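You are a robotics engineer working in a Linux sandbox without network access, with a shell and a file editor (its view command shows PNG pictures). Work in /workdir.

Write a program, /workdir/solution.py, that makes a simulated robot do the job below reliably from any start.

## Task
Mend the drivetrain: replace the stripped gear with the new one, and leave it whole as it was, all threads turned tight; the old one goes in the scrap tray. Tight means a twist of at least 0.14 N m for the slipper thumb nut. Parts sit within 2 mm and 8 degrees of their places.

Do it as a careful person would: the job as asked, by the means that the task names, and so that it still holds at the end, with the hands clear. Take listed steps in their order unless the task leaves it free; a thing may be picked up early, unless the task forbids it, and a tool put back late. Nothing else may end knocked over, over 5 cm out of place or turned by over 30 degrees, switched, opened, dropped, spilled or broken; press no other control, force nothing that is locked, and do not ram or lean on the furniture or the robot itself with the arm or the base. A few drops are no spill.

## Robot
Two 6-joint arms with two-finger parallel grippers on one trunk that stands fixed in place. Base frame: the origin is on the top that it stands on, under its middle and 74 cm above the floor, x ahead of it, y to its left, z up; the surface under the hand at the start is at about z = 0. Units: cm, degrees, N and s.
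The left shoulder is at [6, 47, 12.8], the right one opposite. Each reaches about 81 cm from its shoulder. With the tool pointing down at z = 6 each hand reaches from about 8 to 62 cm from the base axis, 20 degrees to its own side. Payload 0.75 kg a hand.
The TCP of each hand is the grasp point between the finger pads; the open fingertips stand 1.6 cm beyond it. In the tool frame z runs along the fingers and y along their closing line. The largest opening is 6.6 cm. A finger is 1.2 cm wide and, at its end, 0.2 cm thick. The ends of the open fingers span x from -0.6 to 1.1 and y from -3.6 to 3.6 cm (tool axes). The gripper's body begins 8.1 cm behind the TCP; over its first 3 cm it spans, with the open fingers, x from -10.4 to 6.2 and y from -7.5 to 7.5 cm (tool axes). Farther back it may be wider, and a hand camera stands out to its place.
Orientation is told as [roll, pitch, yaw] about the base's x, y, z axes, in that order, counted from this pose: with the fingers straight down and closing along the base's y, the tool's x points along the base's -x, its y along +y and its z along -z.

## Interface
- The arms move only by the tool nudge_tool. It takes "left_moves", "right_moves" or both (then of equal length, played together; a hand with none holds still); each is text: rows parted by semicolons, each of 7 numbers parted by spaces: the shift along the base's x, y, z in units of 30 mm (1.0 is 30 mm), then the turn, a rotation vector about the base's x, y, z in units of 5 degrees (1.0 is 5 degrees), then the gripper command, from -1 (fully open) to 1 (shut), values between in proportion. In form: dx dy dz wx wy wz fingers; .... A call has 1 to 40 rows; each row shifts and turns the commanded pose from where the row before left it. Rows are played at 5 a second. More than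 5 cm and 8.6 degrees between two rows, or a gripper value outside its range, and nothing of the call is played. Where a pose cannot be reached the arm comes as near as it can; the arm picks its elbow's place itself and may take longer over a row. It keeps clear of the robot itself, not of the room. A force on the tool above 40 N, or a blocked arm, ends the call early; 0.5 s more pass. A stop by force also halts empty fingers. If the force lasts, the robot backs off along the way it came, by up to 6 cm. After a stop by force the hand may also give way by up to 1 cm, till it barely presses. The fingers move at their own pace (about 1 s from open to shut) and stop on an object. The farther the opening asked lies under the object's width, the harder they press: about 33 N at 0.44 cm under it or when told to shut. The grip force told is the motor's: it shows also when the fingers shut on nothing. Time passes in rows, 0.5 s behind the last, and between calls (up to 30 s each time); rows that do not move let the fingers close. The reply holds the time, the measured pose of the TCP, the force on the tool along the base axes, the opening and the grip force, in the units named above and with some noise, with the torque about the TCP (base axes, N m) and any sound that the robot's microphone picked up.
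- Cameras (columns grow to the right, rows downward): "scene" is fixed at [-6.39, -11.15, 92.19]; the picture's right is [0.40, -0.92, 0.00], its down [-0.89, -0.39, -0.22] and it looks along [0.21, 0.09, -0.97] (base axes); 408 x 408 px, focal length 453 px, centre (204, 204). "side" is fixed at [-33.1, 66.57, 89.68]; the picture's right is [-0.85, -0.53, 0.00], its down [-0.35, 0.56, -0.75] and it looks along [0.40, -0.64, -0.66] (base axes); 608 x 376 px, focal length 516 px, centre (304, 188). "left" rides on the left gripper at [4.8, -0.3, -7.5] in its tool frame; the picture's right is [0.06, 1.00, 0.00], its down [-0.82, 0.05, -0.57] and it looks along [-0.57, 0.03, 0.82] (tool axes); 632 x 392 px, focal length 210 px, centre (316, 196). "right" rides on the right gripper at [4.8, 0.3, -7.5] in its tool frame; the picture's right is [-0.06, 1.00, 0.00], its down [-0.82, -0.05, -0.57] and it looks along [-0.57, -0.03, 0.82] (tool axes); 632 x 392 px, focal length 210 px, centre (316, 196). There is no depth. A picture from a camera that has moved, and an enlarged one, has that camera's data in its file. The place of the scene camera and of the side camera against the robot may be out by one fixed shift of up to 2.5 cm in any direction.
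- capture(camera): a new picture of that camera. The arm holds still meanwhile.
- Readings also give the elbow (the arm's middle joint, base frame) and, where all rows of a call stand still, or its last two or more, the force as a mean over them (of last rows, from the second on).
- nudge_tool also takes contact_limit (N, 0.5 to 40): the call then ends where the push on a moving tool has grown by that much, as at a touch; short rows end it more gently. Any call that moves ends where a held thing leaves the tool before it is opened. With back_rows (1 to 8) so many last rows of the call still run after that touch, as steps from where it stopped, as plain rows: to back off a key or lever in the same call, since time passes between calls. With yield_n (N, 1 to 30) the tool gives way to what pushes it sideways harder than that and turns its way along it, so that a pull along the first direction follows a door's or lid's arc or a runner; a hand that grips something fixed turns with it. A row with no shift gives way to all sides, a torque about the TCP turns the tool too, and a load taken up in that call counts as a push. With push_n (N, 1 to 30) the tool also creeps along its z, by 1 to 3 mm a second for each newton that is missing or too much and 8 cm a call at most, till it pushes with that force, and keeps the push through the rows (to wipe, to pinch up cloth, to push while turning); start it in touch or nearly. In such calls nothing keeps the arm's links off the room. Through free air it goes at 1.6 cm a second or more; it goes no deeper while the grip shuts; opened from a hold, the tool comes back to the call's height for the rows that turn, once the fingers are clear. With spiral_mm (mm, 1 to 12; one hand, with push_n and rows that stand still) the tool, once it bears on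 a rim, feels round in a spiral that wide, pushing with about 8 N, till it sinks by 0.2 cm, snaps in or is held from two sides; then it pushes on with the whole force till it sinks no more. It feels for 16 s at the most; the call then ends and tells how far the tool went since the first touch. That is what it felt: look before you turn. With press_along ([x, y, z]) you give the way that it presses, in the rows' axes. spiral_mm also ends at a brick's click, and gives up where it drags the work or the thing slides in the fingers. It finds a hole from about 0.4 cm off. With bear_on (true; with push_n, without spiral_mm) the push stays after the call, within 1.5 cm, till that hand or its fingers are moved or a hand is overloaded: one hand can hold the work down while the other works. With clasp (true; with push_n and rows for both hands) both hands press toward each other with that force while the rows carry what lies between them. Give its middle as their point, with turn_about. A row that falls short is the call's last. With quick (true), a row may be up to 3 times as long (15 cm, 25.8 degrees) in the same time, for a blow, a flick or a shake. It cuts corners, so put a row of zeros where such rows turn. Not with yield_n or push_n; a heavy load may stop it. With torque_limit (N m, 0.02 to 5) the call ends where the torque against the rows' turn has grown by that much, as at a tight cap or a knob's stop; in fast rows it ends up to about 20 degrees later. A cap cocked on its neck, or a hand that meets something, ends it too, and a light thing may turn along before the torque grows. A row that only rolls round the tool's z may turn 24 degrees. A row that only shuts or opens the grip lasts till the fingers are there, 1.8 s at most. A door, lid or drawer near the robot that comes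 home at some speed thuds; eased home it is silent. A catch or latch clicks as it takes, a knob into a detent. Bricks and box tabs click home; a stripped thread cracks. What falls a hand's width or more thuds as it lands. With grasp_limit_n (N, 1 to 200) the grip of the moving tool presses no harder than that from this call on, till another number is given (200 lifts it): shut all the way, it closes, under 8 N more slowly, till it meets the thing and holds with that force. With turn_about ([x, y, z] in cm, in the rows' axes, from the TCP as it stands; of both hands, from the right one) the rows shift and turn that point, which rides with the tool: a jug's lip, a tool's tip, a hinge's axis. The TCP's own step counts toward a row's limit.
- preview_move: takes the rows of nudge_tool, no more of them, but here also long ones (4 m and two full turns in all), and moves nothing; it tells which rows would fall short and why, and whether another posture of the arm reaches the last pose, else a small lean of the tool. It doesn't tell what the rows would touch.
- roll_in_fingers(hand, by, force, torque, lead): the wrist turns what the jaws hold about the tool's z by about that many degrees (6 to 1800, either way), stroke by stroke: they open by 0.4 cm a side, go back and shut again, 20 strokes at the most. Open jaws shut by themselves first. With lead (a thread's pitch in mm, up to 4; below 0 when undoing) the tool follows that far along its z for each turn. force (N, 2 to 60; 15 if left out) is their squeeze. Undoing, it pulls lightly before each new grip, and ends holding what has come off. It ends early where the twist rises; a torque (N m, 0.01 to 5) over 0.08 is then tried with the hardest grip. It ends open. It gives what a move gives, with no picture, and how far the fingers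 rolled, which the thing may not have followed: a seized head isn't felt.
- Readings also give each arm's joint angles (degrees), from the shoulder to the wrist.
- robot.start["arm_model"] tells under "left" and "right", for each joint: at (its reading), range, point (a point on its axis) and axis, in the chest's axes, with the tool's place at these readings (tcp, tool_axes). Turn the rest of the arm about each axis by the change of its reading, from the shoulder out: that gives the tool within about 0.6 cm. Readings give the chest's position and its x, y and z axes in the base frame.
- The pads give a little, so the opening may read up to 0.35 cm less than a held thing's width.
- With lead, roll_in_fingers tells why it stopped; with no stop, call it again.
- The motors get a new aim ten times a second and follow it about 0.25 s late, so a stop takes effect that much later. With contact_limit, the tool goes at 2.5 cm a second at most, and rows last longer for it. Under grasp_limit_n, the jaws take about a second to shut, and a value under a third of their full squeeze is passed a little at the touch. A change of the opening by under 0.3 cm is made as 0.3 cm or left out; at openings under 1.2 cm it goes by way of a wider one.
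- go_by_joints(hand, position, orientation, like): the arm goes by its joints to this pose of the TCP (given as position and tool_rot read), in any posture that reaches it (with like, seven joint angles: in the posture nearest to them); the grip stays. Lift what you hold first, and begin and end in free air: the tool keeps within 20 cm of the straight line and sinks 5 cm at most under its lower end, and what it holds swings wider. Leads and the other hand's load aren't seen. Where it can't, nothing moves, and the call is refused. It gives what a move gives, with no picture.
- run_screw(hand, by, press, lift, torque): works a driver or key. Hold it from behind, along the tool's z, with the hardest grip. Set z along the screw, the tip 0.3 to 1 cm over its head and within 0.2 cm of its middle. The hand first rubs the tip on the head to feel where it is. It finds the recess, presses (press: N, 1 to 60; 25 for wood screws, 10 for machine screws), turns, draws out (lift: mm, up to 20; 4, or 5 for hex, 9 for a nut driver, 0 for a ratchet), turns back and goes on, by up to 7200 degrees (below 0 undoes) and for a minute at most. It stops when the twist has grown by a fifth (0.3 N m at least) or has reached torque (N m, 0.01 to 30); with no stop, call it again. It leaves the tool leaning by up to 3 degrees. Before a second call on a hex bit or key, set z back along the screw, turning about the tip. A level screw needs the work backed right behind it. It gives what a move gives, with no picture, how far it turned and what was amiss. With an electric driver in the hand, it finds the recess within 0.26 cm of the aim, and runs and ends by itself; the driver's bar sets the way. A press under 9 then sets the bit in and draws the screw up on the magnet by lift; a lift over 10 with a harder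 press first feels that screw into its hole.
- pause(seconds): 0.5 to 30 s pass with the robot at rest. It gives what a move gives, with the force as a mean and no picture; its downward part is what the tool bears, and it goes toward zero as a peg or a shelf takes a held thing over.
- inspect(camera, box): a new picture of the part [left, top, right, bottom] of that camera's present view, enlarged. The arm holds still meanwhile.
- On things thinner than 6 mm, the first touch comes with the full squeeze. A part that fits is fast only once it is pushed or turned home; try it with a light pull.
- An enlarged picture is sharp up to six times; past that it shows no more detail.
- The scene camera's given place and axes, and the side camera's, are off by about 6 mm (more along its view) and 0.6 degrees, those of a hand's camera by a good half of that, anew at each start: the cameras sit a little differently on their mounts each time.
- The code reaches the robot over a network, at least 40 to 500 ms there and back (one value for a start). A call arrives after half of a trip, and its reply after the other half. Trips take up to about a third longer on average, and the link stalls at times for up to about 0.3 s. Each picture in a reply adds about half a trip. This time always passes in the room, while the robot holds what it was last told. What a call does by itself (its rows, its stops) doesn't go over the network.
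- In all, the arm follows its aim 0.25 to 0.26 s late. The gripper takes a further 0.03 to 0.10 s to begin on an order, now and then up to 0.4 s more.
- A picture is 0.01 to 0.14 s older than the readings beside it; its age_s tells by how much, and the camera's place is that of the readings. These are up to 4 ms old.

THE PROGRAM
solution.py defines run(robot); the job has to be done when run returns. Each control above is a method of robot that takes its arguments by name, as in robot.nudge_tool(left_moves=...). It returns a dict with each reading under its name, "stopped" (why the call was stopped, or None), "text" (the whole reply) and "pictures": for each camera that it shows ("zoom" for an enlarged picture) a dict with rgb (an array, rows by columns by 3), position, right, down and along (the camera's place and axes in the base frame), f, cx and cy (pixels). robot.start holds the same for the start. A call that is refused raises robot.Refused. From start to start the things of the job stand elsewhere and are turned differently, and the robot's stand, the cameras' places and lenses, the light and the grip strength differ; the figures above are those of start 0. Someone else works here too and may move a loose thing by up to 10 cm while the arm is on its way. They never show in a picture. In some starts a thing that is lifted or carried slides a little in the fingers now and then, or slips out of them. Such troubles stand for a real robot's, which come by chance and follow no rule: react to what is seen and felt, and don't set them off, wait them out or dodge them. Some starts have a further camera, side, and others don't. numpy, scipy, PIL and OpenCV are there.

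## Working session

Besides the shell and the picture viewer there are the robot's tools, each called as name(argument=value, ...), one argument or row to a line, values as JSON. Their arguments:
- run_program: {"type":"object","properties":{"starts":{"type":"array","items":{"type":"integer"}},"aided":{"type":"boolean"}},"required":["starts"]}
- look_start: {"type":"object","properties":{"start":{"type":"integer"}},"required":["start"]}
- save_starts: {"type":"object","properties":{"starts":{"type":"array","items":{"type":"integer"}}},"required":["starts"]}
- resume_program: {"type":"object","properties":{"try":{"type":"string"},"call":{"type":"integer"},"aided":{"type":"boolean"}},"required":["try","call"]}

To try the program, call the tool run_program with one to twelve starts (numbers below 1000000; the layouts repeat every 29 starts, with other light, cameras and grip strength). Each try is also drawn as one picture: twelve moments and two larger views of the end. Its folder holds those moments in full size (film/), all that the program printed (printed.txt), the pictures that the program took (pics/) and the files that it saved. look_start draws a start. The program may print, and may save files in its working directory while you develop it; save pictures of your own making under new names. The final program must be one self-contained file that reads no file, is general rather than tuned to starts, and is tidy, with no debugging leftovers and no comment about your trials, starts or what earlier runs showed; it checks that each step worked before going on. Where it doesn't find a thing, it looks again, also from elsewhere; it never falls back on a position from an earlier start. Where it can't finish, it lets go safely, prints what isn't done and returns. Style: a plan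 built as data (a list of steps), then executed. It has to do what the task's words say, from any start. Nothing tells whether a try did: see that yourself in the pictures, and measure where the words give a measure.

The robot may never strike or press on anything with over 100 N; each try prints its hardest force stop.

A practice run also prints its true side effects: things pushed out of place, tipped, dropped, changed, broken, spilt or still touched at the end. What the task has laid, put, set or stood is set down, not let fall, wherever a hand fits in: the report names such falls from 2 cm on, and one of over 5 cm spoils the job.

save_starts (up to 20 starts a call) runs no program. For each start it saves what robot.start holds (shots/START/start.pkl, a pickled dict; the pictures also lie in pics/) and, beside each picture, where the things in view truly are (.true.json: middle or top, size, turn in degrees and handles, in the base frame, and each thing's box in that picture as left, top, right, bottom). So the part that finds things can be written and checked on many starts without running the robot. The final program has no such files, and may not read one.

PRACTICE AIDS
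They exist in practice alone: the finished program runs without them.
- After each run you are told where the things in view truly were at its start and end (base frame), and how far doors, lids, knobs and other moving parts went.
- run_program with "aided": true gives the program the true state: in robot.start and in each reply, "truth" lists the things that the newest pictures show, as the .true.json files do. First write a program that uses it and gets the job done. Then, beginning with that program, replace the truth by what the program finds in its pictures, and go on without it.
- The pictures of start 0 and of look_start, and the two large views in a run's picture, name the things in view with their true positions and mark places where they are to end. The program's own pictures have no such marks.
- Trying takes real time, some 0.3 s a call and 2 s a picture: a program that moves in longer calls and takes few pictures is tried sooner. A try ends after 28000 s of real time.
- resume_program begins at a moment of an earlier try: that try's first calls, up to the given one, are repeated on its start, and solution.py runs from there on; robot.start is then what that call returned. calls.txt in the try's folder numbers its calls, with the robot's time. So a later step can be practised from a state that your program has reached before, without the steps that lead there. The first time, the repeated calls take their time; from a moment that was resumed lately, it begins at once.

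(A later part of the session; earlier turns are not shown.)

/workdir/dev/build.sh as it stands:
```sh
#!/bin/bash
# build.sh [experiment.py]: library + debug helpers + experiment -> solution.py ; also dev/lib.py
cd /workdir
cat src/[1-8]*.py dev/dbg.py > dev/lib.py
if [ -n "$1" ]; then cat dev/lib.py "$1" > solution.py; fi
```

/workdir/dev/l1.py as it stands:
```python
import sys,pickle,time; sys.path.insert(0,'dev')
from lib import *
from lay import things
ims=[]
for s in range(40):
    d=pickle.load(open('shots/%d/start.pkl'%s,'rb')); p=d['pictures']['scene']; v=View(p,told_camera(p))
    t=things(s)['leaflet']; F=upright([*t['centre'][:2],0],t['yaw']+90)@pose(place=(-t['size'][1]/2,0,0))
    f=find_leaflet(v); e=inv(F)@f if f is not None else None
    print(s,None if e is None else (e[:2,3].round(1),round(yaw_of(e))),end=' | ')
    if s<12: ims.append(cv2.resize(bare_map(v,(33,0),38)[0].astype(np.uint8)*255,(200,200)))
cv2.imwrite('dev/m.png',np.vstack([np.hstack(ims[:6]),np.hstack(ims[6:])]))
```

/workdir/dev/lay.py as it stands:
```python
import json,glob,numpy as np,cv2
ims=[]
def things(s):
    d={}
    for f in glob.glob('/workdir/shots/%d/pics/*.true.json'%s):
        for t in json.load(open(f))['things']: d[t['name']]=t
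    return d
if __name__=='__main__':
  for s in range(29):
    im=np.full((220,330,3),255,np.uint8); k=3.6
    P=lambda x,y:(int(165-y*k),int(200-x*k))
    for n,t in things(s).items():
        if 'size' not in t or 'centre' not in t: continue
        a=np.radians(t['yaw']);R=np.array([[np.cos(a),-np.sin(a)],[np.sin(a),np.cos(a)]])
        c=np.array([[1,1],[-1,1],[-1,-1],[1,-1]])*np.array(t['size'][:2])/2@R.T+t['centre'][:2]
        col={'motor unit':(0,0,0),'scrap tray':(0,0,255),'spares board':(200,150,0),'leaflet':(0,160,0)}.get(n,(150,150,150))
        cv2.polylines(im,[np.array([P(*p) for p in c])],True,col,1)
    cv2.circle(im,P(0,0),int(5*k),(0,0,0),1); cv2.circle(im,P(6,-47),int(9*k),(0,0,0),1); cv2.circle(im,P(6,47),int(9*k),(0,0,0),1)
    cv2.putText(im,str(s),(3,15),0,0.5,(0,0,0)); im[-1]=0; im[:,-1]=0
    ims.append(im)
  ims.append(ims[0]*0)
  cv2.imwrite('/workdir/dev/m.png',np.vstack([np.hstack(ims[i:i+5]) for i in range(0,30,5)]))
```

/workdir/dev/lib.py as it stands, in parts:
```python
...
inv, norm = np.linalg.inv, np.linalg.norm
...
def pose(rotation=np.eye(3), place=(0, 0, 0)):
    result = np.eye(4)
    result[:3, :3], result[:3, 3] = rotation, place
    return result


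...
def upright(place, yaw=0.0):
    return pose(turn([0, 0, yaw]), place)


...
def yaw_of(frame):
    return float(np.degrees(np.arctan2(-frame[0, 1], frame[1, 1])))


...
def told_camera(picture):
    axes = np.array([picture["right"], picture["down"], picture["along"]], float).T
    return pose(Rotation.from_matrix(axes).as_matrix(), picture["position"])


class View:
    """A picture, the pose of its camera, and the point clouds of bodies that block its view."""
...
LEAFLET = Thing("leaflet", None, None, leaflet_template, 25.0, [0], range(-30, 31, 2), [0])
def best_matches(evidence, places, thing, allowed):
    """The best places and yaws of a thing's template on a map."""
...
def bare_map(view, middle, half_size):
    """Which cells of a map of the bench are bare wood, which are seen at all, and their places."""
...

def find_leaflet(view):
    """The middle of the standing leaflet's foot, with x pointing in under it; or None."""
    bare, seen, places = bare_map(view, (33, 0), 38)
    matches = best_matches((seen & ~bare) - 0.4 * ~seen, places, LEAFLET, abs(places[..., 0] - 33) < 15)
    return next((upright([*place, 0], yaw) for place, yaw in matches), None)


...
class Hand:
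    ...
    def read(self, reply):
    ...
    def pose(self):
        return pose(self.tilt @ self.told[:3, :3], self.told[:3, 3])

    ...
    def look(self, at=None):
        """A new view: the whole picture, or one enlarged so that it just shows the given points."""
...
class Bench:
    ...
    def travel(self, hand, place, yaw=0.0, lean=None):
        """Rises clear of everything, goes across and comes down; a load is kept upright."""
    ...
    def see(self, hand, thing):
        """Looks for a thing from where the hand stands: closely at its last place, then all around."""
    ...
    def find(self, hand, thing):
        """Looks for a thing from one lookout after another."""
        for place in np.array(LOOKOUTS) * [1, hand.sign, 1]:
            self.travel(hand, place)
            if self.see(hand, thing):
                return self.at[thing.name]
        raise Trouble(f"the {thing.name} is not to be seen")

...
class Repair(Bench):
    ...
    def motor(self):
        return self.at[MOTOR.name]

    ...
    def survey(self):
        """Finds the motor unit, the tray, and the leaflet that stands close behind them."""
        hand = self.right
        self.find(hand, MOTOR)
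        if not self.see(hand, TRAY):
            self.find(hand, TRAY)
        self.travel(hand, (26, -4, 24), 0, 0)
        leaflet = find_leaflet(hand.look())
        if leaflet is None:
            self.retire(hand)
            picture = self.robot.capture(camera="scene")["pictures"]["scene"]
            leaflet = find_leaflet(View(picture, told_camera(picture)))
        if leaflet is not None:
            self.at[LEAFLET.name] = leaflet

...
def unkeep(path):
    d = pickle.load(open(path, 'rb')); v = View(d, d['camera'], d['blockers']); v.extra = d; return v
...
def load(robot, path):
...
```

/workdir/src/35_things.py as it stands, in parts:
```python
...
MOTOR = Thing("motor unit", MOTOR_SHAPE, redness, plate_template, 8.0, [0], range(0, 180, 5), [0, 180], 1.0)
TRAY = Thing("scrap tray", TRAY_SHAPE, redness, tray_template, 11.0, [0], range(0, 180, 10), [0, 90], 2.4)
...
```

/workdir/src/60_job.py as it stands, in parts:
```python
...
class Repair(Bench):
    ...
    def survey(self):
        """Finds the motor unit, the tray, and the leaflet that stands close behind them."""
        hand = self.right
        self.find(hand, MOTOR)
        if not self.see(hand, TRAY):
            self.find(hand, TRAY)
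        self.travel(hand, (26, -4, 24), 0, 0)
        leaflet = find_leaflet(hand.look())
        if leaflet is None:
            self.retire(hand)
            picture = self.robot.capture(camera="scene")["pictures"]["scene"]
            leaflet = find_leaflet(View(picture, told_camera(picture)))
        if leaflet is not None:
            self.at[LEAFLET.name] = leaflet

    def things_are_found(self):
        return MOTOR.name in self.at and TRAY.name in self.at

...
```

```bash
cd /workdir && for s in 2 3 4; do echo == $s; cut -c1-220 runs/033_start$s/printed.txt | head -30; done; cat > dev/l2.py <<'E'
import sys,pickle,time; sys.path.insert(0,'dev')
from lib import *
from lay import things
import glob
for d in sorted(glob.glob('runs/03[23]_start*')):
    s=int(d.split('start')[1]); st=pickle.load(open(d+'/survey.state','rb'))
    t=things(s)['leaflet']; F=upright([*t['centre'][:2],0],t['yaw']+90)@pose(place=(-t['size'][1]/2,0,0))
    at=st['job']['at']
    print(d, 'true foot',F[:2,3].round(1),round(yaw_of(F)),'found',(at['leaflet'][:2,3].round(1),round(yaw_of(at['leaflet']))) if 'leaflet' in at else None,'motor',at['motor unit'][:3,3].round(1), st['n'])
E
python3 dev/l2.py
```

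```text
== 2
   go l [18.  22.  24.1] in 1.0 n 1  [ 0.02 -0.13 -0.35  0.35 -0.64 -0.1 ]
   go l [22.  32.  23.1] in 1.0 n 1  [ 0.11 -0.06 -0.2  -0.5   0.7  -0.  ]
   go r [ 18.  -22.   24.1] in 1.0 n 1  [ 0.13  0.06 -0.47 -0.64 -0.5  -0.1 ]
   go r [ 22.  -32.   23.1] in 1.0 n 1  [-0.07  0.13 -0.26  0.1   0.4  -0.1 ]
===== seat_cameras c8 t10 mot[19.9, 1.7, 4.5] y-101 t0 sli[20.2, 3.2, 9.2] y-101 t0 str[20.2, 3.2, 8.0] y-101 t0 new[17.9, 20.8, 1.9] y-91 t0
   go r [21.4 -4.  22. ] in 1.0 n 2  [-0.17 -0.07  0.05  0.09 -0.2  -0.03]
  see v001 r motor unit [20.23  3.98  0.05] lean [-0.  0.] yaw -103.4 share 0.99 183 tilt [-1.3  0.6]
  see v002 r scrap tray [ 13.02 -23.46   0.39] lean [-0.  0.] yaw 82.8 share 1.00 130 tilt [-2.9  0.5]
   go r [26.  -4.  25.1] in 1.0 n 1  [ 0.18 -0.02  0.31  0.61 -0.37 -0.8 ]
===== survey c14 t19 
c15 t21 gap r [25.944 -3.97  23.83 ] yaw 0.9 lean -0.2 J1 64.9 F [6. 9. 0.] Mz -0.01 gap 3.99 
Trying to unscrew the thumb nut: the nut is out of reach.
c16 t22 gap r [25.944 -3.978 23.87 ] yaw 0.9 lean -0.2 J1 64.9 F [4. 9. 1.] Mz 0.04 gap 3.99 
Trying to unscrew the thumb nut: the nut is out of reach.
c17 t24 gap r [25.924 -3.978 23.89 ] yaw 1.0 lean -0.2 J1 64.9 F [5. 9. 1.] Mz 0.01 gap 3.99 
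Trying to unscrew the thumb nut: the nut is out of reach.
c18 t25 gap r [25.913 -3.976 23.92 ] yaw 1.0 lean -0.2 J1 64.9 F [4. 8. 1.] Mz 0.01 gap 3.99 
Trying to unscrew the thumb nut: the nut is out of reach.
GAVE UP unscrew the thumb nut
===== trouble c18 t25 
   go r [ 22.  -32.   25.1] in 1.0 n 2  [-0.06 -0.05  0.25  0.44 -0.77 -0.32]
   go r [ 22.  -32.   23.1] in 1.0 n 1  [ 0.12  0.09 -0.31 -0.35  0.65  0.27]
............................................................................................................................................................................................................................
== 3
   go l [18.  22.  24.1] in 1.0 n 1  [ 0.03  0.04 -0.46  0.5  -0.64 -0.1 ]
   go l [22.  32.  23.1] in 1.0 n 1  [ 0.08 -0.2  -0.21 -0.5   0.3   0.1 ]
   go r [ 18.  -22.   24.1] in 1.0 n 1  [-0.08  0.09 -0.44 -0.57 -0.42  0.1 ]
   go r [ 22.  -32.   23.1] in 1.0 n 1  [ 0.05  0.12 -0.12  0.4   0.3  -0.4 ]
===== seat_cameras c8 t9 mot[17.2, -2.5, 4.5] y-79 t0 sli[16.9, -0.9, 9.2] y-79 t0 str[16.9, -0.9, 8.0] y-79 t0 new[16.2, 20.3, 1.9] y-88 t0
   go r [21.4 -4.  22. ] in 1.0 n 2  [-0.06 -0.05  0.12 -0.09 -0.2   0.03]
  see v001 r motor unit [16.86 -0.27 -0.72] lean [-0. -0.] yaw -78.4 share 1.00 217 tilt [1.4 4.7]
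  see v002 r scrap tray [ 13.12 -26.12  -1.18] lean [-0.  0.] yaw 100.0 share 1.00 130 tilt [1.4 4.8]
   go r [26.  -4.  25.1] in 1.0 n 1  [ 0.11 -0.17 -0.07  1.15 -0.22 -1.06]
===== survey c14 t16 
c15 t18 gap r [25.998 -3.707 24.31 ] yaw 1.1 lean -0.4 J1 67.4 F [ 5. 14.  3.] Mz -0.01 gap 4.0 
Trying to unscrew the thumb nut: the nut is out of reach.
c16 t19 gap r [25.998 -3.707 24.34 ] yaw 1.1 lean -0.4 J1 67.4 F [ 5. 12.  3.] Mz 0.01 gap 4.0 
Trying to unscrew the thumb nut: the nut is out of reach.
c17 t20 gap r [25.998 -3.727 24.37 ] yaw 1.1 lean -0.4 J1 67.4 F [ 5. 12.  4.] Mz 0.01 gap 4.0 
Trying to unscrew the thumb nut: the nut is out of reach.
c18 t21 gap r [25.988 -3.725 24.4  ] yaw 1.1 lean -0.4 J1 67.5 F [ 5. 11.  2.] Mz 0.0 gap 4.0 
Trying to unscrew the thumb nut: the nut is out of reach.
GAVE UP unscrew the thumb nut
===== trouble c18 t21 
   go r [ 22.  -32.   23.1] in 1.0 n 1  [ 0.17  0.37 -0.93 -2.89  0.76 -0.13]
............................................................................................................................................................................................................................
== 4
   go l [18.  22.  24.1] in 1.0 n 1  [ 0.01 -0.04 -0.47  0.78 -0.49 -0.3 ]
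   go l [22.  32.  23.1] in 1.0 n 1  [-0.06 -0.12 -0.44 -0.2   0.4   0.5 ]
   go r [ 18.  -22.   24.1] in 1.0 n 1  [-0.12  0.33 -0.1  -0.   -0.57  0.1 ]
   go r [ 22.  -32.   23.1] in 1.0 n 1  [ 0.36 -0.11 -0.22  0.3   0.8  -0.4 ]
===== seat_cameras c8 t10 mot[15.7, -6.6, 4.5] y-103 t0 sli[16.1, -5.1, 9.2] y-103 t0 str[16.1, -5.1, 8.0] y-103 t0 new[18.0, 17.6, 1.9] y-87 t0
   go r [21.4 -4.  22. ] in 1.0 n 1  [-0.04 -0.24  0.94  1.22 -0.21  0.45]
  see v001 r motor unit [16.42 -5.38 -0.29] lean [-0. -0.] yaw -101.0 share 0.98 232 tilt [0.7 2.3]
  see v002 r scrap tray [ 13.75 -26.74   0.01] lean [-0. -0.] yaw 87.4 share 1.00 130 tilt [-0.2  2.1]
   go r [26.  -4.  25.1] in 1.0 n 1  [-0.07  0.17  0.29  0.54 -0.47 -0.77]
===== survey c13 t16 
c14 t18 gap r [26.19 -4.1  23.93] yaw 0.7 lean -0.0 J1 65.5 F [ 6. 10.  2.] Mz 0.05 gap 4.0 
Trying to unscrew the thumb nut: the nut is out of reach.
c15 t20 gap r [26.19  -4.098 23.96 ] yaw 0.7 lean -0.0 J1 65.5 F [ 4. 10.  1.] Mz 0.05 gap 4.0 
Trying to unscrew the thumb nut: the nut is out of reach.
c16 t21 gap r [26.172 -4.098 23.99 ] yaw 0.7 lean -0.1 J1 65.6 F [4. 9. 1.] Mz 0.04 gap 4.0 
Trying to unscrew the thumb nut: the nut is out of reach.
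c17 t22 gap r [26.162 -4.096 24.02 ] yaw 0.7 lean -0.1 J1 65.6 F [4. 9. 2.] Mz 0.04 gap 4.0 
Trying to unscrew the thumb nut: the nut is out of reach.
GAVE UP unscrew the thumb nut
===== trouble c17 t22 
   go r [ 22.  -32.   23.1] in 1.0 n 2  [-0.07 -0.08  0.26  0.78 -0.86 -0.15]
............................................................................................................................................................................................................................
runs/032_start0 true foot [33.6 -1.9] 12 found (array([32.2,  3. ]), 14) motor [18.6 -0.4  0.4] 3
runs/032_start1 true foot [30.  -0.7] -2 found (array([30.2, -1. ]), -4) motor [19.3  0.1 -0.6] 3
runs/032_start10 true foot [32.6 -1.2] 17 found (array([32.5,  0.8]), 14) motor [15.9 -4.1  0.3] 3
runs/032_start16 true foot [33.  -0.2] 5 found (array([32.8,  5. ]), 6) motor [22.7 -0.7  0.6] 3
runs/032_start21 true foot [27.8 -4.8] 0 found (array([29. , -1.5]), -2) motor [13.6  0.3 -0.2] 3
runs/032_start5 true foot [26.4 -3.2] -4 found (array([26.5, -4.5]), -4) motor [14.9 -4.6  0.3] 3
runs/033_start11 true foot [30.   1.6] -4 found (array([29.5,  0. ]), 2) motor [15.7 -2.3  0.1] 3
runs/033_start12 true foot [31.2 -4.3] -2 found (array([31.8, -5. ]), 0) motor [20.7 -5.6 -0.3] 3
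runs/033_start2 true foot [33.5  0.7] 2 found (array([18.2, 15. ]), -6) motor [20.2  4.   0. ] 3
runs/033_start3 true foot [30.4 -2.1] 10 found (array([18.2, 11.5]), 0) motor [16.9 -0.3 -0.7] 3
runs/033_start4 true foot [33.8  2.1] -16 found (array([18.2,  4.5]), -4) motor [16.4 -5.4 -0.3] 3
runs/033_start6 true foot [ 30.6 -10.3] 7 found (array([30.8, -9.8]), 6) motor [17.6 -3.1  0.3] 3
runs/033_start7 true foot [29.1 -6.2] 4 found (array([29.2, -4.8]), 2) motor [17.  -6.  -0.4] 3
runs/033_start8 true foot [33.  -1.9] 10 found (array([32.5,  2. ]), 12) motor [15.3  2.3 -0.7] 3
```

```bash
cd /workdir && cat > dev/l3.py <<'E'
import sys,pickle,time; sys.path.insert(0,'dev')
from lib import *
from lay import things
import glob
ims=[]
for d in ['runs/033_start2','runs/033_start3','runs/033_start4','runs/032_start0']:
    v=unkeep(d+'/v003_rw.pkl')
    bare,seen,places=bare_map(v,(33,0),38)
    m=np.dstack([bare*255,seen*255,seen*128]).astype(np.uint8).transpose(1,0,2)[::-1,::-1]
    ims.append(np.hstack([cv2.resize(v.rgb.astype(np.uint8)[...,::-1],(492,305)),m]))
cv2.imwrite('dev/m.png',np.vstack([np.hstack(ims[:2]),np.hstack(ims[2:])]))
E
python3 dev/l3.py
```

```text
(no output)
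```

View /workdir/dev/m.png

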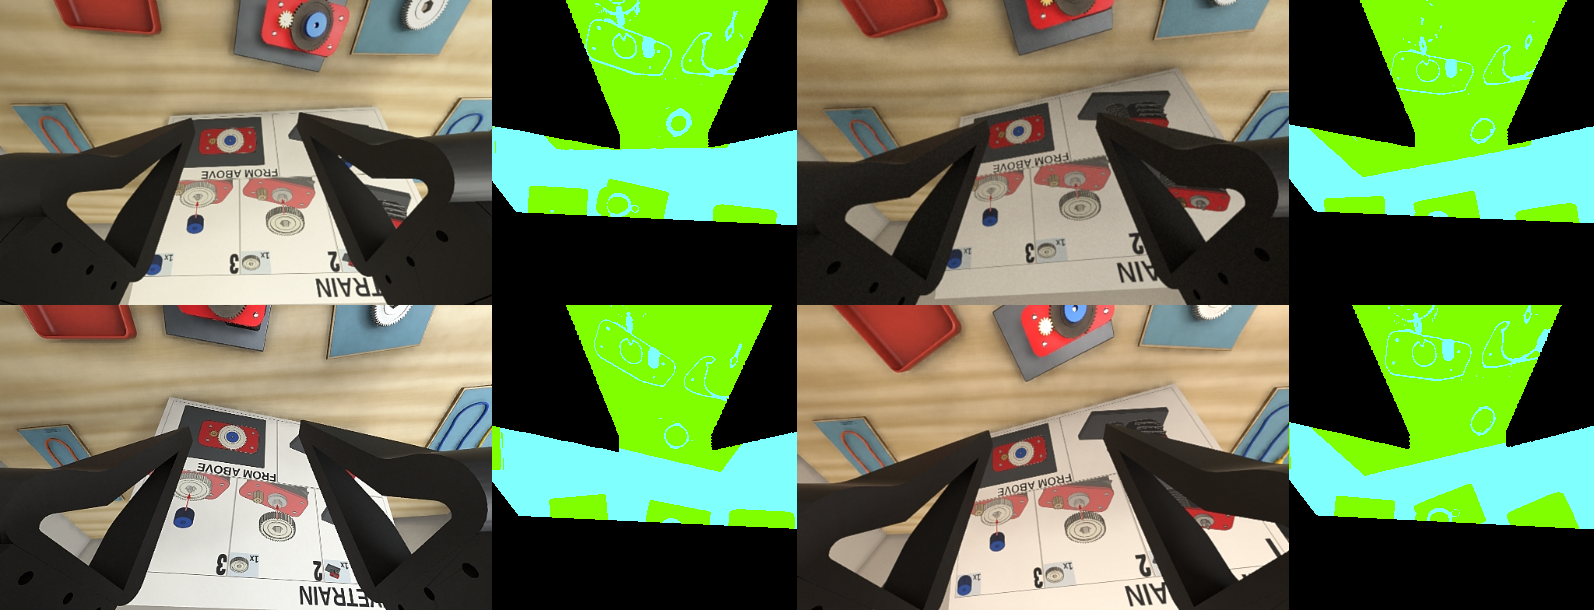

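```bash
cd /workdir && python3 - <<'E'
import re
p='src/35_things.py'; s=open(p).read()
s=s.replace('''def find_leaflet(view):
    """The middle of the standing leaflet's foot, with x pointing in under it; or None."""
    bare, seen, places = bare_map(view, (33, 0), 38)
    matches = best_matches((seen & ~bare) - 0.4 * ~seen, places, LEAFLET, abs(places[..., 0] - 33) < 15)
''','''def find_leaflet(view, motor):
    """The middle of the foot of the leaflet behind the motor unit, with x pointing in under it; or None."""
    bare, seen, places = bare_map(view, (33, 0), 38)
    behind = abs(places[..., 0] - motor[0, 3] - 17) < 10
    matches = best_matches((seen & ~bare) - 0.4 * ~seen, places, LEAFLET, behind)
''')
open(p,'w').write(s)
p='src/60_job.py'; s=open(p).read()
s=s.replace("leaflet = find_leaflet(hand.look())","leaflet = find_leaflet(hand.look(), self.motor)").replace("find_leaflet(View(picture, told_camera(picture)))","find_leaflet(View(picture, told_camera(picture)), self.motor)")
open(p,'w').write(s)
E
dev/build.sh; cat > dev/l2.py <<'E'
import sys,pickle,time; sys.path.insert(0,'dev')
from lib import *
from lay import things
import glob,os
for d in sorted(glob.glob('runs/03[1-9]_start*')):
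    if not os.path.exists(d+'/survey.state'): continue
    s=int(d.split('start')[1]); st=pickle.load(open(d+'/survey.state','rb'))
    t=things(s%29)['leaflet']; F=upright([*t['centre'][:2],0],t['yaw']+90)@pose(place=(-t['size'][1]/2,0,0))
    at=st['job']['at']; v=unkeep(d+'/v%03d_rw.pkl'%st['n'])
    f=find_leaflet(v,at['motor unit']); e=inv(F)@f if f is not None else None
    bare, seen, places = bare_map(v, (33, 0), 38)
    print(d, 'true foot',F[:2,3].round(1),round(yaw_of(F)),'err',None if e is None else (e[:2,3].round(1),round(yaw_of(e))),'motor',at['motor unit'][:3,3].round(1), st['n'])
E
python3 dev/l2.py; sed -i 's/f=find_leaflet(v);/f=find_leaflet(v,upright([*things(s)["stripped gear"]["centre"][:2],0]));/' dev/l1.py; python3 dev/l1.py
```

```text
runs/031_start0 true foot [33.6 -1.9] 12 err (array([-1. ,  6.3]), 0) motor [18.6 -0.4  0.4] 3
runs/031_start10 true foot [32.6 -1.2] 17 err (array([1.3, 1.9]), -3) motor [15.9 -4.1  0.3] 3
runs/031_start15 true foot [ 26.9 -10.3] 10 err (array([2.9, 2.8]), -4) motor [11.9 -2.3 -0. ] 3
runs/031_start16 true foot [33.  -0.2] 5 err (array([0.2, 5.2]), 1) motor [22.7 -0.7  0.6] 3
runs/031_start21 true foot [27.8 -4.8] 0 err (array([1.5, 3.3]), -2) motor [13.6  0.3 -0.1] 3
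runs/031_start5 true foot [26.4 -3.2] -4 err (array([ 0.2, -1. ]), 0) motor [14.9 -4.5  0.3] 3
runs/032_start0 true foot [33.6 -1.9] 12 err (array([-0.3,  5.1]), 2) motor [18.6 -0.4  0.4] 3
runs/032_start1 true foot [30.  -0.7] -2 err (array([ 0.3, -0.3]), -2) motor [19.3  0.1 -0.6] 3
runs/032_start10 true foot [32.6 -1.2] 17 err (array([0.5, 1.9]), -3) motor [15.9 -4.1  0.3] 3
runs/032_start16 true foot [33.  -0.2] 5 err (array([0.2, 5.2]), 1) motor [22.7 -0.7  0.6] 3
runs/032_start21 true foot [27.8 -4.8] 0 err (array([1.2, 3.3]), -2) motor [13.6  0.3 -0.2] 3
runs/032_start5 true foot [26.4 -3.2] -4 err (array([ 0.2, -1.3]), 0) motor [14.9 -4.6  0.3] 3
runs/033_start11 true foot [30.   1.6] -4 err (array([-0.4, -1.6]), 6) motor [15.7 -2.3  0.1] 3
runs/033_start12 true foot [31.2 -4.3] -2 err (array([ 0.6, -0.7]), 2) motor [20.7 -5.6 -0.3] 3
runs/033_start2 true foot [33.5  0.7] 2 err (array([0.4, 4.1]), 0) motor [20.2  4.   0. ] 3
runs/033_start3 true foot [30.4 -2.1] 10 err (array([0.5, 3.5]), 0) motor [16.9 -0.3 -0.7] 3
runs/033_start4 true foot [33.8  2.1] -16 err (array([  1.1, -15.1]), 2) motor [16.4 -5.4 -0.3] 3
runs/033_start6 true foot [ 30.6 -10.3] 7 err (array([0.2, 0.5]), -1) motor [17.6 -3.1  0.3] 3
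runs/033_start7 true foot [29.1 -6.2] 4 err (array([0.3, 1.4]), -2) motor [17.  -6.  -0.4] 3
runs/033_start8 true foot [33.  -1.9] 10 err (array([0.2, 3.9]), 2) motor [15.3  2.3 -0.7] 3
0 (array([1.6, 1.6]), 0) | 1 (array([ 2.6, -0.7]), 0) | 2 (array([-1.7, -1.1]), 0) | 3 (array([2.6, 2.4]), 2) | 4 (array([2. , 1.8]), 0) | 5 (array([ 0.7, -1.2]), 0) | 6 (array([-1.8, -1. ]), -1) | 7 (array([1.8, 1.3]), 0) | 8 (array([-0.5,  1.7]), 0) | 9 (array([1.2, 1.5]), 1) | 10 (array([2.6, 0.2]), 1) | 11 (array([ 1.6, -1. ]), 0) | 12 (array([-0.1, -2. ]), 0) | 13 (array([ 2.9, -1.8]), 2) | 14 (array([1.6, 0.7]), 0) | 15 (array([2. , 0.9]), 0) | 16 (array([1.7, 1.9]), 1) | 17 (array([0.1, 2.3]), 0) | 18 (array([-1.7,  3.8]), 0) | 19 (array([0.8, 0.5]), 0) | 20 (array([2.3, 1.6]), 0) | 21 (array([-1.2,  1.8]), 0) | 22 (array([2.7, 1.4]), 1) | 23 (array([2.5, 1.1]), 0) | 24 (array([1.4, 0.7]), 0) | 25 (array([-2.1,  0.6]), 0) | 26 (array([1.1, 1.4]), -1) | 27 (array([-1.6,  0.2]), 0) | 28 (array([-0.3, -1.3]), 1) | 29 (array([-0.6, -0.2]), 0) | 30 (array([-1.5,  0.6]), 0) | 31 (array([0.1, 0.3]), 0) | 32 (array([2.1, 1.5]), 0) | 33 (array([-0.5, -0.2]), 0) | 34 (array([1.1, 0.3]), 0) | 35 (array([-0.7, -6.9]), -7) | 36 (array([-1. , -2.3]), 0) | 37 (array([-1.7, -0.7]), 0) | 38 (array([-0.2, -1. ]), 1) | 39 (array([ 0.4, -3.6]), 1) | 
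```

```bash
cd /workdir && python3 - <<'E'
p='src/35_things.py'; s=open(p).read()
s=s.replace('''def find_leaflet(view, motor):
    """The middle of the foot of the leaflet behind the motor unit, with x pointing in under it; or None."""
    bare, seen, places = bare_map(view, (33, 0), 38)
    behind = abs(places[..., 0] - motor[0, 3] - 17) < 10
    matches = best_matches((seen & ~bare) - 0.4 * ~seen, places, LEAFLET, behind)
''','''def find_leaflet(view, near, within):
    """The middle of the standing leaflet's foot, with x pointing in under it; or None."""
    bare, seen, places = bare_map(view, (33, 0), 38)
    allowed = (abs(places[..., :2] - near) < within).all(-1)
    matches = best_matches((seen & ~bare) - 0.4 * ~seen, places, LEAFLET, allowed)
''')
open(p,'w').write(s)
p='src/60_job.py'; s=open(p).read()
a=s.index('        hand = self.right\n        self.find(hand, MOTOR)\n        if not self.see(hand, TRAY)'); b=s.index('    def things_are_found')
s=s[:a]+'''        hand, overview = self.right, self.robot.capture(camera="scene")["pictures"]["scene"]
        self.find(hand, MOTOR)
        if not self.see(hand, TRAY):
            self.find(hand, TRAY)
        self.travel(hand, (26, -4, 24), 0, 0)
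        near, within = self.motor[:2, 3] + (17, 0), (10, 20)
        for view in View(overview, told_camera(overview)), hand.look():
            leaflet = find_leaflet(view, near, within)
            if leaflet is not None:
                self.at[LEAFLET.name], near, within = leaflet, leaflet[:2, 3], (4, 3)

'''+s[b:]
open(p,'w').write(s)
E
grep -nE "rise 1.90|Trying|!!" -B3 -A3 runs/033_start7/printed.txt | cut -c1-200 | head -80
```

```text
130-  grasp nut [-0.01 -0.   -0.77] lean [0. 0.] yaw -3.9 gap 2.02
131-c121 t245 twist 115 r [17.066 -6.069  9.35 ] yaw 28.6 lean 19.9 J1 69.2 F [ -6. -20.  -0.] Mz -0.08 gap 1.96 sli[16.7, -6.0, 9.6] y5 t0
132-c122 t246 gap r [17.076 -6.067  9.341] yaw 29.0 lean 19.9 J1 69.3 F [-2. -9.  2.] Mz 0.0 gap 2.02 sli[16.7, -6.0, 9.6] y6 t0
133:c123 t249 rise 1.90 r [17.26  -5.819 10.808] yaw 29.1 lean 19.9 J1 69.2 F [ 1.  5. -7.] Mz 0.02 gap 1.85 
134:  !! c124 stopped in row 1 (right hand): the held thing left the tool; the commanded pose is now the measured one None []
135-c124 t250 gap r [16.963 -5.591 11.544] yaw 29.2 lean 19.9 J1 69.6 F [ 0.  1. -1.] Mz -0.05 gap 0.0 
136-c125 t252 gap r [16.973 -5.613 11.534] yaw 29.2 lean 21.1 J1 69.6 F [1. 3. 1.] Mz -0.03 gap 4.0 
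137-c126 t256 twist -114 r [17.088 -5.914 10.783] yaw -85.0 lean 19.5 J1 72.0 F [ 3. 11.  0.] Mz -0.02 gap 4.0 
--
141-  grasp nut [ 0.16  0.05 -0.74] lean [-0. -0.] yaw -4.9 gap 2.11
142-c131 t264 twist 114 r [16.966 -6.119  9.392] yaw 28.9 lean 20.1 J1 69.4 F [ -6. -21.   0.] Mz -0.09 gap 2.11 sli[16.7, -6.0, 9.6] y120 t0
143-c132 t266 gap r [16.987 -6.11   9.392] yaw 29.0 lean 20.1 J1 69.5 F [ -5. -19.  -0.] Mz -0.09 gap 2.16 sli[16.7, -6.0, 9.6] y121 t0
144:  !! c133 stopped in row 9 (right hand): the held thing left the tool; the commanded pose is now the measured one None []
145:c133 t269 rise 1.90 r [16.85  -5.466 11.408] yaw 29.4 lean 20.1 J1 69.8 F [-2. -7. -3.] Mz -0.05 gap 0.0 sli[16.7, -6.0, 9.6] y141 t0
146-c134 t270 gap r [16.85  -5.457 11.418] yaw 29.5 lean 20.1 J1 69.8 F [-3. -7. -2.] Mz -0.07 gap 0.0 
147-c135 t272 gap r [16.862 -5.456 11.417] yaw 29.5 lean 21.6 J1 69.8 F [-2. -4. -1.] Mz -0.05 gap 4.0 
148-c136 t276 twist -114 r [16.847 -5.548 11.418] yaw -85.1 lean 18.8 J1 72.9 F [ 3. 11.  0.] Mz 0.03 gap 4.0 
--
152-  grasp nut [ 0.05  0.05 -0.89] lean [ 0. -0.] yaw -4.4 gap 2.11
153-c145 t288 twist 115 r [17.018 -6.065  9.546] yaw 29.4 lean 20.5 J1 69.3 F [ -6. -21.   0.] Mz -0.11 gap 2.11 sli[16.7, -6.0, 9.7] y-104 t0
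154-c146 t290 gap r [17.227 -5.952  9.502] yaw 29.4 lean 20.5 J1 69.2 F [ -4. -17.  -0.] Mz -0.02 gap 2.12 sli[16.7, -6.0, 9.7] y-94 t0
155:c147 t292 rise 1.90 r [16.887 -5.437 11.299] yaw 29.5 lean 20.5 J1 69.7 F [ 1.  3. -6.] Mz -0.03 gap 2.07 sli[16.2, -5.6, 11.0] y-82 t4
156-c148 t294 gap r [16.846 -5.405 11.369] yaw 29.5 lean 20.5 J1 69.7 F [ 2.  2. -7.] Mz -0.07 gap 1.98 sli[16.1, -5.6, 11.0] y-82 t3
157-  load v024 nut [-0.43 -0.04 -1.3 ] lean [-1.9  0.6] yaw -4.2 share 0.89 71 gap 1.98 sli[16.1, -5.6, 11.0] y-82 t4
158-===== unscrew_nut c149 t294 
--
301-c301 t475 sank True in 6 r [17.    -6.076  9.473] yaw 29.8 lean 19.5 J1 70.2 F [ -4. -10.   2.] Mz -0.11 gap 1.96 
302-c302 t479 twist -120 r [16.874 -5.733  9.537] yaw -90.4 lean 19.5 J1 75.0 F [ 4. 15. -2.] Mz -0.02 gap 1.96 sli[16.7, -6.0, 9.6] y156 t0
303-c303 t480 gap r [16.877 -5.759  9.538] yaw -89.9 lean 19.5 J1 75.0 F [ 3. 12. -4.] Mz -0.02 gap 2.02 sli[16.7, -6.0, 9.7] y156 t0
304:c304 t482 rise 1.90 r [16.945 -6.032 10.538] yaw -89.9 lean 19.5 J1 74.8 F [ -0.   2. -13.] Mz -0.08 gap 2.03 
305-c305 t484 gap r [16.94  -6.024 10.578] yaw -89.8 lean 19.5 J1 74.9 F [ 2.  9. -9.] Mz 0.04 gap 1.94 
306:  !! c306 stopped in row 9 (right hand): the held thing left the tool; the commanded pose is now the measured one None []
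307-c306 t487 twist 120 r [17.096 -5.904 11.218] yaw -30.4 lean 19.5 J1 68.3 F [0. 0. 1.] Mz -0.07 gap 0.0 sli[16.7, -6.0, 9.7] y-161 t0
308:Trying to start the nut on its thread: the nut has slipped from the fingers.
309-c308 t490 gap r [16.938 -6.074 10.383] yaw -30.7 lean 19.6 J1 67.1 F [2. 0. 4.] Mz -0.03 gap 4.0 sli[16.7, -6.0, 9.7] y-162 t0
310-c309 t491 rise 3.12 r [16.992 -6.032 13.493] yaw -30.8 lean 19.5 J1 67.1 F [ 0.  2. -6.] Mz -0.11 gap 4.0 
311-  see v069 r motor unit [16.97 -6.05 -0.52] lean [-0. -0.] yaw -89.8 share 0.98 151 tilt [1.8 2.4]
--
322-  grasp nut [ 0.07 -0.01 -0.45] lean [-0. -0.] yaw -120.0 gap 2.05
323-c325 t512 twist -120 r [16.873 -5.836  9.182] yaw -90.3 lean 20.3 J1 74.5 F [ 5. 19. -3.] Mz -0.02 gap 1.98 sli[16.7, -6.0, 9.6] y68 t0
324-c326 t513 gap r [16.872 -5.877  9.202] yaw -90.3 lean 20.3 J1 74.8 F [ 4. 16. -3.] Mz -0.06 gap 2.02 sli[16.7, -6.0, 9.6] y66 t0
325:c327 t516 rise 1.90 r [16.912 -6.297 10.322] yaw -90.1 lean 20.3 J1 74.5 F [  2.   2. -13.] Mz -0.05 gap 2.03 new[16.7, -5.9, 8.0] y-91 t0
326-c328 t517 gap r [16.912 -6.287 10.352] yaw -90.1 lean 20.3 J1 74.5 F [  1.   5. -13.] Mz 0.06 gap 1.96 
327:  !! c329 stopped in row 15 (right hand): the held thing left the tool; the commanded pose is now the measured one None []
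328-c329 t521 twist 120 r [16.988 -5.914 11.137] yaw 12.5 lean 20.3 J1 69.0 F [-1. -2. -0.] Mz -0.01 gap 0.07 sli[16.7, -6.0, 9.6] y147 t0 new[16.7, -5.9, 8.0] y-90 t0
329:Trying to start the nut on its thread: the nut has slipped from the fingers.
330-c331 t524 gap r [16.964 -6.222 10.299] yaw 12.1 lean 20.3 J1 68.1 F [ 0. -0.  2.] Mz -0.13 gap 3.98 
331-c332 t526 rise 3.20 r [17.014 -6.234 13.559] yaw 11.7 lean 20.4 J1 68.0 F [ 0.  2. -5.] Mz -0.06 gap 3.98 
332-  see v074 r motor unit [17.04 -6.09 -0.45] lean [0. 0.] yaw -90.0 share 0.99 165 tilt [1.9 2.8]
--
343-  grasp nut [ 0.13 -0.04 -0.57] lean [-0. -0.] yaw -120.0 gap 1.98
344-c344 t541 twist -120 r [16.886 -5.66   9.281] yaw -90.3 lean 19.9 J1 74.6 F [ 4. 22. -6.] Mz 0.03 gap 1.96 sli[16.7, -6.0, 9.6] y23 t0 new[16.7, -6.0, 8.0] y-91 t0
345-c345 t542 gap r [16.904 -5.844  9.33 ] yaw -90.1 lean 19.9 J1 74.8 F [ 4. 15. -4.] Mz 0.03 gap 2.02 sli[16.8, -6.0, 9.6] y22 t0 new[16.8, -6.0, 8.0] y-91 t0
346:c346 t544 rise 1.90 r [16.973 -6.253 10.281] yaw -90.1 lean 19.9 J1 74.4 F [  0.   2. -14.] Mz -0.04 gap 2.03 sli[16.8, -6.0, 9.6] y21 t0
347-c347 t546 gap r [16.988 -6.183 10.441] yaw -90.1 lean 19.9 J1 74.6 F [  2.   8. -10.] Mz 0.03 gap 1.96 
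348:  !! c348 stopped in row 13 (right hand): the held thing left the tool; the commanded pose is now the measured one None []
349-c348 t549 twist 120 r [17.156 -5.899 11.233] yaw -6.4 lean 19.9 J1 67.9 F [-1.  0.  0.] Mz 0.03 gap 0.0 sli[16.8, -6.0, 9.6] y87 t0
350:Trying to start the nut on its thread: the nut has slipped from the fingers.
351-c350 t552 gap r [16.975 -6.148 10.228] yaw -7.6 lean 20.2 J1 66.8 F [1. 0. 3.] Mz -0.08 gap 4.0 sli[16.8, -6.0, 9.6] y85 t0
352-c351 t554 rise 3.27 r [16.972 -6.145 13.488] yaw -7.1 lean 20.3 J1 66.8 F [ 1.  2. -5.] Mz -0.06 gap 4.0 
353-  see v079 r motor unit [17.03 -6.14 -0.51] lean [-0. -0.] yaw -90.2 share 0.99 157 tilt [2.  2.6]
--
364-  grasp nut [ 0.01 -0.   -0.6 ] lean [-0.  0.] yaw -120.2 gap 2.05
365-c362 t568 twist -120 r [16.932 -5.742  9.35 ] yaw -90.2 lean 19.9 J1 74.4 F [ 4. 20. -3.] Mz 0.0 gap 1.96 sli[16.8, -6.0, 9.6] y-26 t0
366-c363 t570 gap r [16.915 -5.822  9.36 ] yaw -90.2 lean 19.9 J1 74.5 F [ 2. 14. -4.] Mz -0.07 gap 2.02 sli[16.8, -6.0, 9.6] y-25 t0
367:c364 t572 rise 1.90 r [16.962 -6.287 10.31 ] yaw -90.1 lean 19.9 J1 74.4 F [ -1.   3. -14.] Mz -0.04 gap 2.03 sli[16.8, -6.0, 9.6] y-24 t0
368-c365 t573 gap r [16.969 -6.297 10.34 ] yaw -89.9 lean 19.9 J1 74.4 F [ -1.   3. -14.] Mz 0.05 gap 1.96 
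369:  !! c366 stopped in row 13 (right hand): the held thing left the tool; the commanded pose is now the measured one None []
370-c366 t577 twist 120 r [17.401 -6.084 11.203] yaw 0.9 lean 19.9 J1 67.8 F [-2. -4. -2.] Mz -0.09 gap 0.0 sli[16.8, -6.0, 9.6] y47 t0
371:Trying to start the nut on its thread: the nut has slipped from the fingers.
372-c368 t580 gap r [17.058 -6.2   10.459] yaw 0.3 lean 20.3 J1 67.2 F [1. 0. 2.] Mz -0.05 gap 4.0 
373-c369 t582 rise 3.04 r [17.173 -6.214 13.286] yaw 0.7 lean 20.0 J1 67.2 F [ 0.  3. -6.] Mz -0.06 gap 4.0 
374-GAVE UP start the nut on its thread
```

```bash
cd /workdir && for d in runs/032_start* runs/033_start{6,11,12,8}; do echo "-- $d"; grep -E "rise 1.90" -B1 -A1 $d/printed.txt | grep -v '^--' | awk '{printf "%s | ", $0; if (NR%3==0) print ""}' | sed -E 's/c[0-9]+ t[0-9]+ //g; s/yaw [-0-9.]+ lean [-0-9.]+ J1 [0-9.]+ //g; s/Mz [-0-9.]+ //g; s/mot\[[^]]*\] y-?[0-9]+ t[0-9]+//g; s/str\[[^]]*\] y-?[0-9]+ t[0-9]+//g; s/ y-?[0-9]+ t[0-9]+//g; s/r \[ *[-0-9.]+ +[-0-9.]+ +/z/g' | cut -c1-230 | tail -4; done
```

```text
-- runs/032_start0
  !! c124 stopped in row 9 (right hand): the held thing left the tool; the commanded pose is now the measured one None [] | rise 1.90 z11.852] F [2. 6. 2.] gap 1.09 sli[19.3, -0.7, 9.6] | gap z11.842] F [2. 5. 1.] gap 0.0  | 
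  !! c133 stopped in row 9 (right hand): the held thing left the tool; the commanded pose is now the measured one None [] | rise 1.90 z11.682] F [3. 7. 2.] gap 0.33 sli[19.3, -0.7, 9.7] | gap z11.672] F [2. 4. 1.] gap 0.0  | 
gap z10.101] F [-2. -6.  0.] gap 2.01  | rise 1.90 z12.397] F [ 6. 11.  1.] gap 2.01 sli[19.8, -0.3, 12.3] | gap z12.376] F [ 8. 21.  3.] gap 1.98 sli[19.8, -0.3, 12.2] | 
  !! c292 stopped in row 7 (right hand): the held thing left the tool; the commanded pose is now the measured one None [] | rise 1.90 z12.348] F [1. 1. 1.] gap 0.23 sli[19.3, -0.7, 9.7] | gap z12.349] F [3. 6. 3.] gap 0.0  | 
-- runs/032_start1
  !! c138 stopped in row 9 (right hand): the held thing left the tool; the commanded pose is now the measured one None [] | rise 1.90 z11.277] F [3. 8. 5.] gap 0.93  | gap z11.259] F [ -2. -10.  -0.] gap 0.0  | 
gap z9.326] F [ -4. -13.  -3.] gap 2.16 sli[19.0, -0.4, 10.0] | rise 1.90 z11.305] F [-2. -5. -6.] gap 2.16 sli[19.1, -0.3, 12.0] | gap z11.355] F [-0. -2. -5.] gap 2.11 sli[19.0, -0.3, 12.1] | 
gap z9.6  ] F [ 1. 10.  5.] gap 2.18 sli[19.0, -0.4, 9.7] | rise 1.90 z10.302] F [ -2.  -1. -11.] gap 2.17 sli[19.0, -0.4, 9.7] | gap z10.352] F [ 1.  5. -9.] gap 2.08  | 
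  !! c345 stopped in row 6 (right hand): the held thing left the tool; the commanded pose is now the measured one None [] | rise 1.90 z11.428] F [0. 2. 0.] gap 0.0  | gap z11.417] F [0. 1. 0.] gap 0.0  | 
-- runs/032_start10
  !! c128 stopped in row 9 (right hand): the held thing left the tool; the commanded pose is now the measured one None [] | rise 1.90 z11.529] F [ 0. -1.  0.] gap 0.6  | gap z11.519] F [-0. -0. -0.] gap 0.0  | 
gap z9.791] F [ -6. -16.  -0.] gap 2.0 sli[15.9, -4.3, 9.7] | rise 1.90 z11.26 ] F [ 1.  3. -7.] gap 1.88  |   !! c138 stopped in row 1 (right hand): the held thing left the tool; the commanded pose is now the measured one None []
gap z9.721] F [-1. -2.  3.] gap 2.16  | rise 1.90 z11.418] F [ 1.  2. -6.] gap 2.16 sli[16.1, -4.0, 11.4] | gap z11.666] F [ 6. 16. -0.] gap 2.12 sli[16.1, -4.0, 11.7] | 
  !! c336 stopped in row 7 (right hand): the held thing left the tool; the commanded pose is now the measured one None [] | rise 1.90 z12.062] F [ 0.  0. -0.] gap 0.0  | gap z12.062] F [0. 0. 0.] gap 0.0  | 
-- runs/032_start16
  !! c164 stopped in row 9 (right hand): the held thing left the tool; the commanded pose is now the measured one None [] | rise 1.90 z11.847] F [-3. -7. -2.] gap 0.97 sli[22.7, 0.0, 9.6] | gap z11.756] F [ 7. 12.  3.] gap 0.0  | 
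  !! c174 stopped in row 9 (right hand): the held thing left the tool; the commanded pose is now the measured one None [] | rise 1.90 z12.046] F [-3. -5. -1.] gap 0.4 sli[22.7, 0.0, 9.7] | gap z12.066] F [ -6. -10.  -3.] gap 0.0  
gap z10.328] F [-4. -9.  3.] gap 2.02  | rise 1.90 z12.276] F [-5. -9. -5.] gap 2.02 sli[22.9, 0.3, 11.7] | gap z12.366] F [ 4. 10.  0.] gap 1.98 sli[22.8, 0.3, 11.7] | 
  !! c361 stopped in row 7 (right hand): the held thing left the tool; the commanded pose is now the measured one None [] | rise 1.90 z12.761] F [-1. -3. -0.] gap 0.0  | gap z12.761] F [-1. -2. -2.] gap 0.0  | 
-- runs/032_start21
  !! c177 stopped in row 9 (right hand): the held thing left the tool; the commanded pose is now the measured one None [] | rise 1.90 z11.307] F [2. 5. 1.] gap 0.0  | gap z11.307] F [1. 5. 1.] gap 0.0  | 
gap z9.575] F [-0. -3.  1.] gap 1.99 sli[13.8, 0.2, 10.1] | rise 1.90 z11.197] F [ 1.  0. -7.] gap 1.99 sli[13.8, 0.3, 11.7] | gap z11.366] F [ 5. 16. -2.] gap 1.96 sli[13.8, 0.3, 11.8] | 
gap z10.106] F [ 2.  3. -4.] gap 1.99 sli[13.9, 0.0, 9.9] | rise 1.90 z12.004] F [ 0.  2. -7.] gap 1.99 sli[14.0, 0.2, 11.8] | gap z12.277] F [ 2.  5. -4.] gap 1.96 sli[13.9, 0.3, 12.0] | 
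  !! c362 stopped in row 7 (right hand): the held thing left the tool; the commanded pose is now the measured one None [] | rise 1.90 z11.556] F [1. 3. 2.] gap 0.0  | gap z11.556] F [-0.  2.  1.] gap 0.0  | 
-- runs/032_start5
  !! c146 stopped in row 9 (right hand): the held thing left the tool; the commanded pose is now the measured one None [] | rise 1.90 z11.559] F [-3. -8. -3.] gap 0.87  | gap z11.569] F [-3. -8. -2.] gap 0.0  | 
gap z9.735] F [ -4. -10.  -1.] gap 2.09 sli[15.2, -5.0, 9.9] | rise 1.90 z11.397] F [ 0.  3. -7.] gap 2.09 sli[15.2, -4.8, 11.6] | gap z11.497] F [ 3.  6. -4.] gap 2.05 sli[15.2, -4.8, 11.7] | 
gap z9.844] F [ 3. 11.  1.] gap 2.01  | rise 1.90 z10.666] F [ 3.  8. -9.] gap 2.01 sli[15.1, -4.9, 9.7] | gap z10.706] F [  1.   7. -12.] gap 1.98  | 
  !! c344 stopped in row 7 (right hand): the held thing left the tool; the commanded pose is now the measured one None [] | rise 1.90 z12.293] F [0. 1. 1.] gap 0.0  | gap z12.293] F [1. 1. 0.] gap 0.0  | 
-- runs/033_start6
  !! c139 stopped in row 9 (right hand): the held thing left the tool; the commanded pose is now the measured one None [] | rise 1.90 z12.041] F [-1. -5. -2.] gap 0.0 sli[18.0, -3.7, 9.7] | gap z12.041] F [-2. -3. -1.] gap 0.0  | 
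gap z10.102] F [ -3. -10.  -0.] gap 2.01 sli[18.5, -3.5, 10.1] | rise 1.90 z11.774] F [ 2.  4. -7.] gap 2.01 sli[18.4, -3.4, 11.7] | gap z11.943] F [ 5. 11. -2.] gap 1.97 sli[18.4, -3.4, 11.9] | 
gap z11.411] F [ 3.  8. -3.] gap 2.01  | rise 1.90 z13.372] F [ 1.  1. -6.] gap 2.01 sli[18.2, -3.2, 12.5] | gap z13.523] F [ 0.  0. -5.] gap 1.97 sli[18.2, -3.2, 12.6] | 
  !! c329 stopped in row 7 (right hand): the held thing left the tool; the commanded pose is now the measured one None [] | rise 1.90 z12.373] F [ 0.  0. -0.] gap 0.0 sli[18.0, -3.7, 9.6] | gap z12.373] F [ 0. -0. -0.] gap 0.0  | 
-- runs/033_start11
  !! c163 stopped in row 9 (right hand): the held thing left the tool; the commanded pose is now the measured one None [] | rise 1.90 z11.632] F [-2. -6. -2.] gap 0.0 sli[15.7, -2.3, 9.7] | gap z11.642] F [-2. -6. -2.] gap 0.0  | 
gap z9.691] F [ -8. -21.  -0.] gap 2.02 sli[15.8, -2.2, 9.7] | rise 1.90 z11.39 ] F [ 2.  4. -6.] gap 2.02 sli[16.0, -1.9, 11.4] | gap z11.529] F [ 0.  1. -6.] gap 1.96 sli[16.0, -1.9, 11.6] | 
gap z9.723] F [ 3. 10.  2.] gap 2.02  | rise 1.90 z10.706] F [  2.   4. -11.] gap 2.02  | gap z10.746] F [  2.   7. -12.] gap 1.95  | 
gap z9.722] F [ 4. 18. -3.] gap 2.02  | rise 1.90 z10.572] F [  2.   3. -13.] gap 2.03  |   !! c360 stopped in row 1 (right hand): the held thing left the tool; the commanded pose is now the measured one None [] | 
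-- runs/033_start12
  !! c125 stopped in row 9 (right hand): the held thing left the tool; the commanded pose is now the measured one None [] | rise 1.90 z11.448] F [-4. -9. -1.] gap 0.52 sli[20.3, -5.4, 9.6] |   !! c126 stopped in row 1 (right hand)
  !! c134 stopped in row 9 (right hand): the held thing left the tool; the commanded pose is now the measured one None [] | rise 1.90 z11.206] F [-0.  0.  1.] gap 0.26 sli[20.3, -5.4, 9.7] | gap z11.206] F [-1.  0.  0.] gap 0.0  |
gap z9.358] F [ -6. -13.   1.] gap 2.16 sli[20.3, -5.3, 9.7] | rise 1.90 z10.84 ] F [ 2.  1. -6.] gap 2.16 sli[20.2, -5.1, 11.2] | gap z10.96 ] F [-0.  1. -6.] gap 2.11 sli[20.2, -5.1, 11.3] | 
gap z9.556] F [ 5. 17. -3.] gap 2.03  sli[20.2, -5.8, 9.6] new[20.2, -5.7, 8.0] | rise 1.90 z10.427] F [  2.   1. -12.] gap 2.03 sli[20.2, -5.8, 9.7] |   !! c311 stopped in row 1 (right hand): the held thing left the tool; the com
-- runs/033_start8
gap z9.171] F [2. 7. 1.] gap 2.15 sli[15.3, 1.7, 9.7] | rise 1.90 z10.1  ] F [-2.  0. -9.] gap 2.05 sli[15.3, 1.7, 9.7] | gap z10.2  ] F [ -1.   1. -12.] gap 1.96  | 
gap z9.102] F [-0.  5. -1.] gap 2.02  | rise 1.90 z9.821] F [  0.  -0. -14.] gap 2.03 sli[15.3, 1.7, 9.7] | gap z9.851] F [ -0.   3. -16.] gap 1.97  | 
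gap z9.161] F [ 3. 11.  3.] gap 2.02  | rise 1.90 z9.839] F [ -1.  -2. -12.] gap 2.03  | gap z9.859] F [ -1.  -1. -15.] gap 1.97  | 
gap z9.02 ] F [ 1.  6. -3.] gap 2.02  | rise 1.90 z9.742] F [  1.   0. -14.] gap 2.03 sli[14.8, 1.5, 9.7] | gap z9.772] F [ -1.   2. -17.] gap 1.97  | 
```

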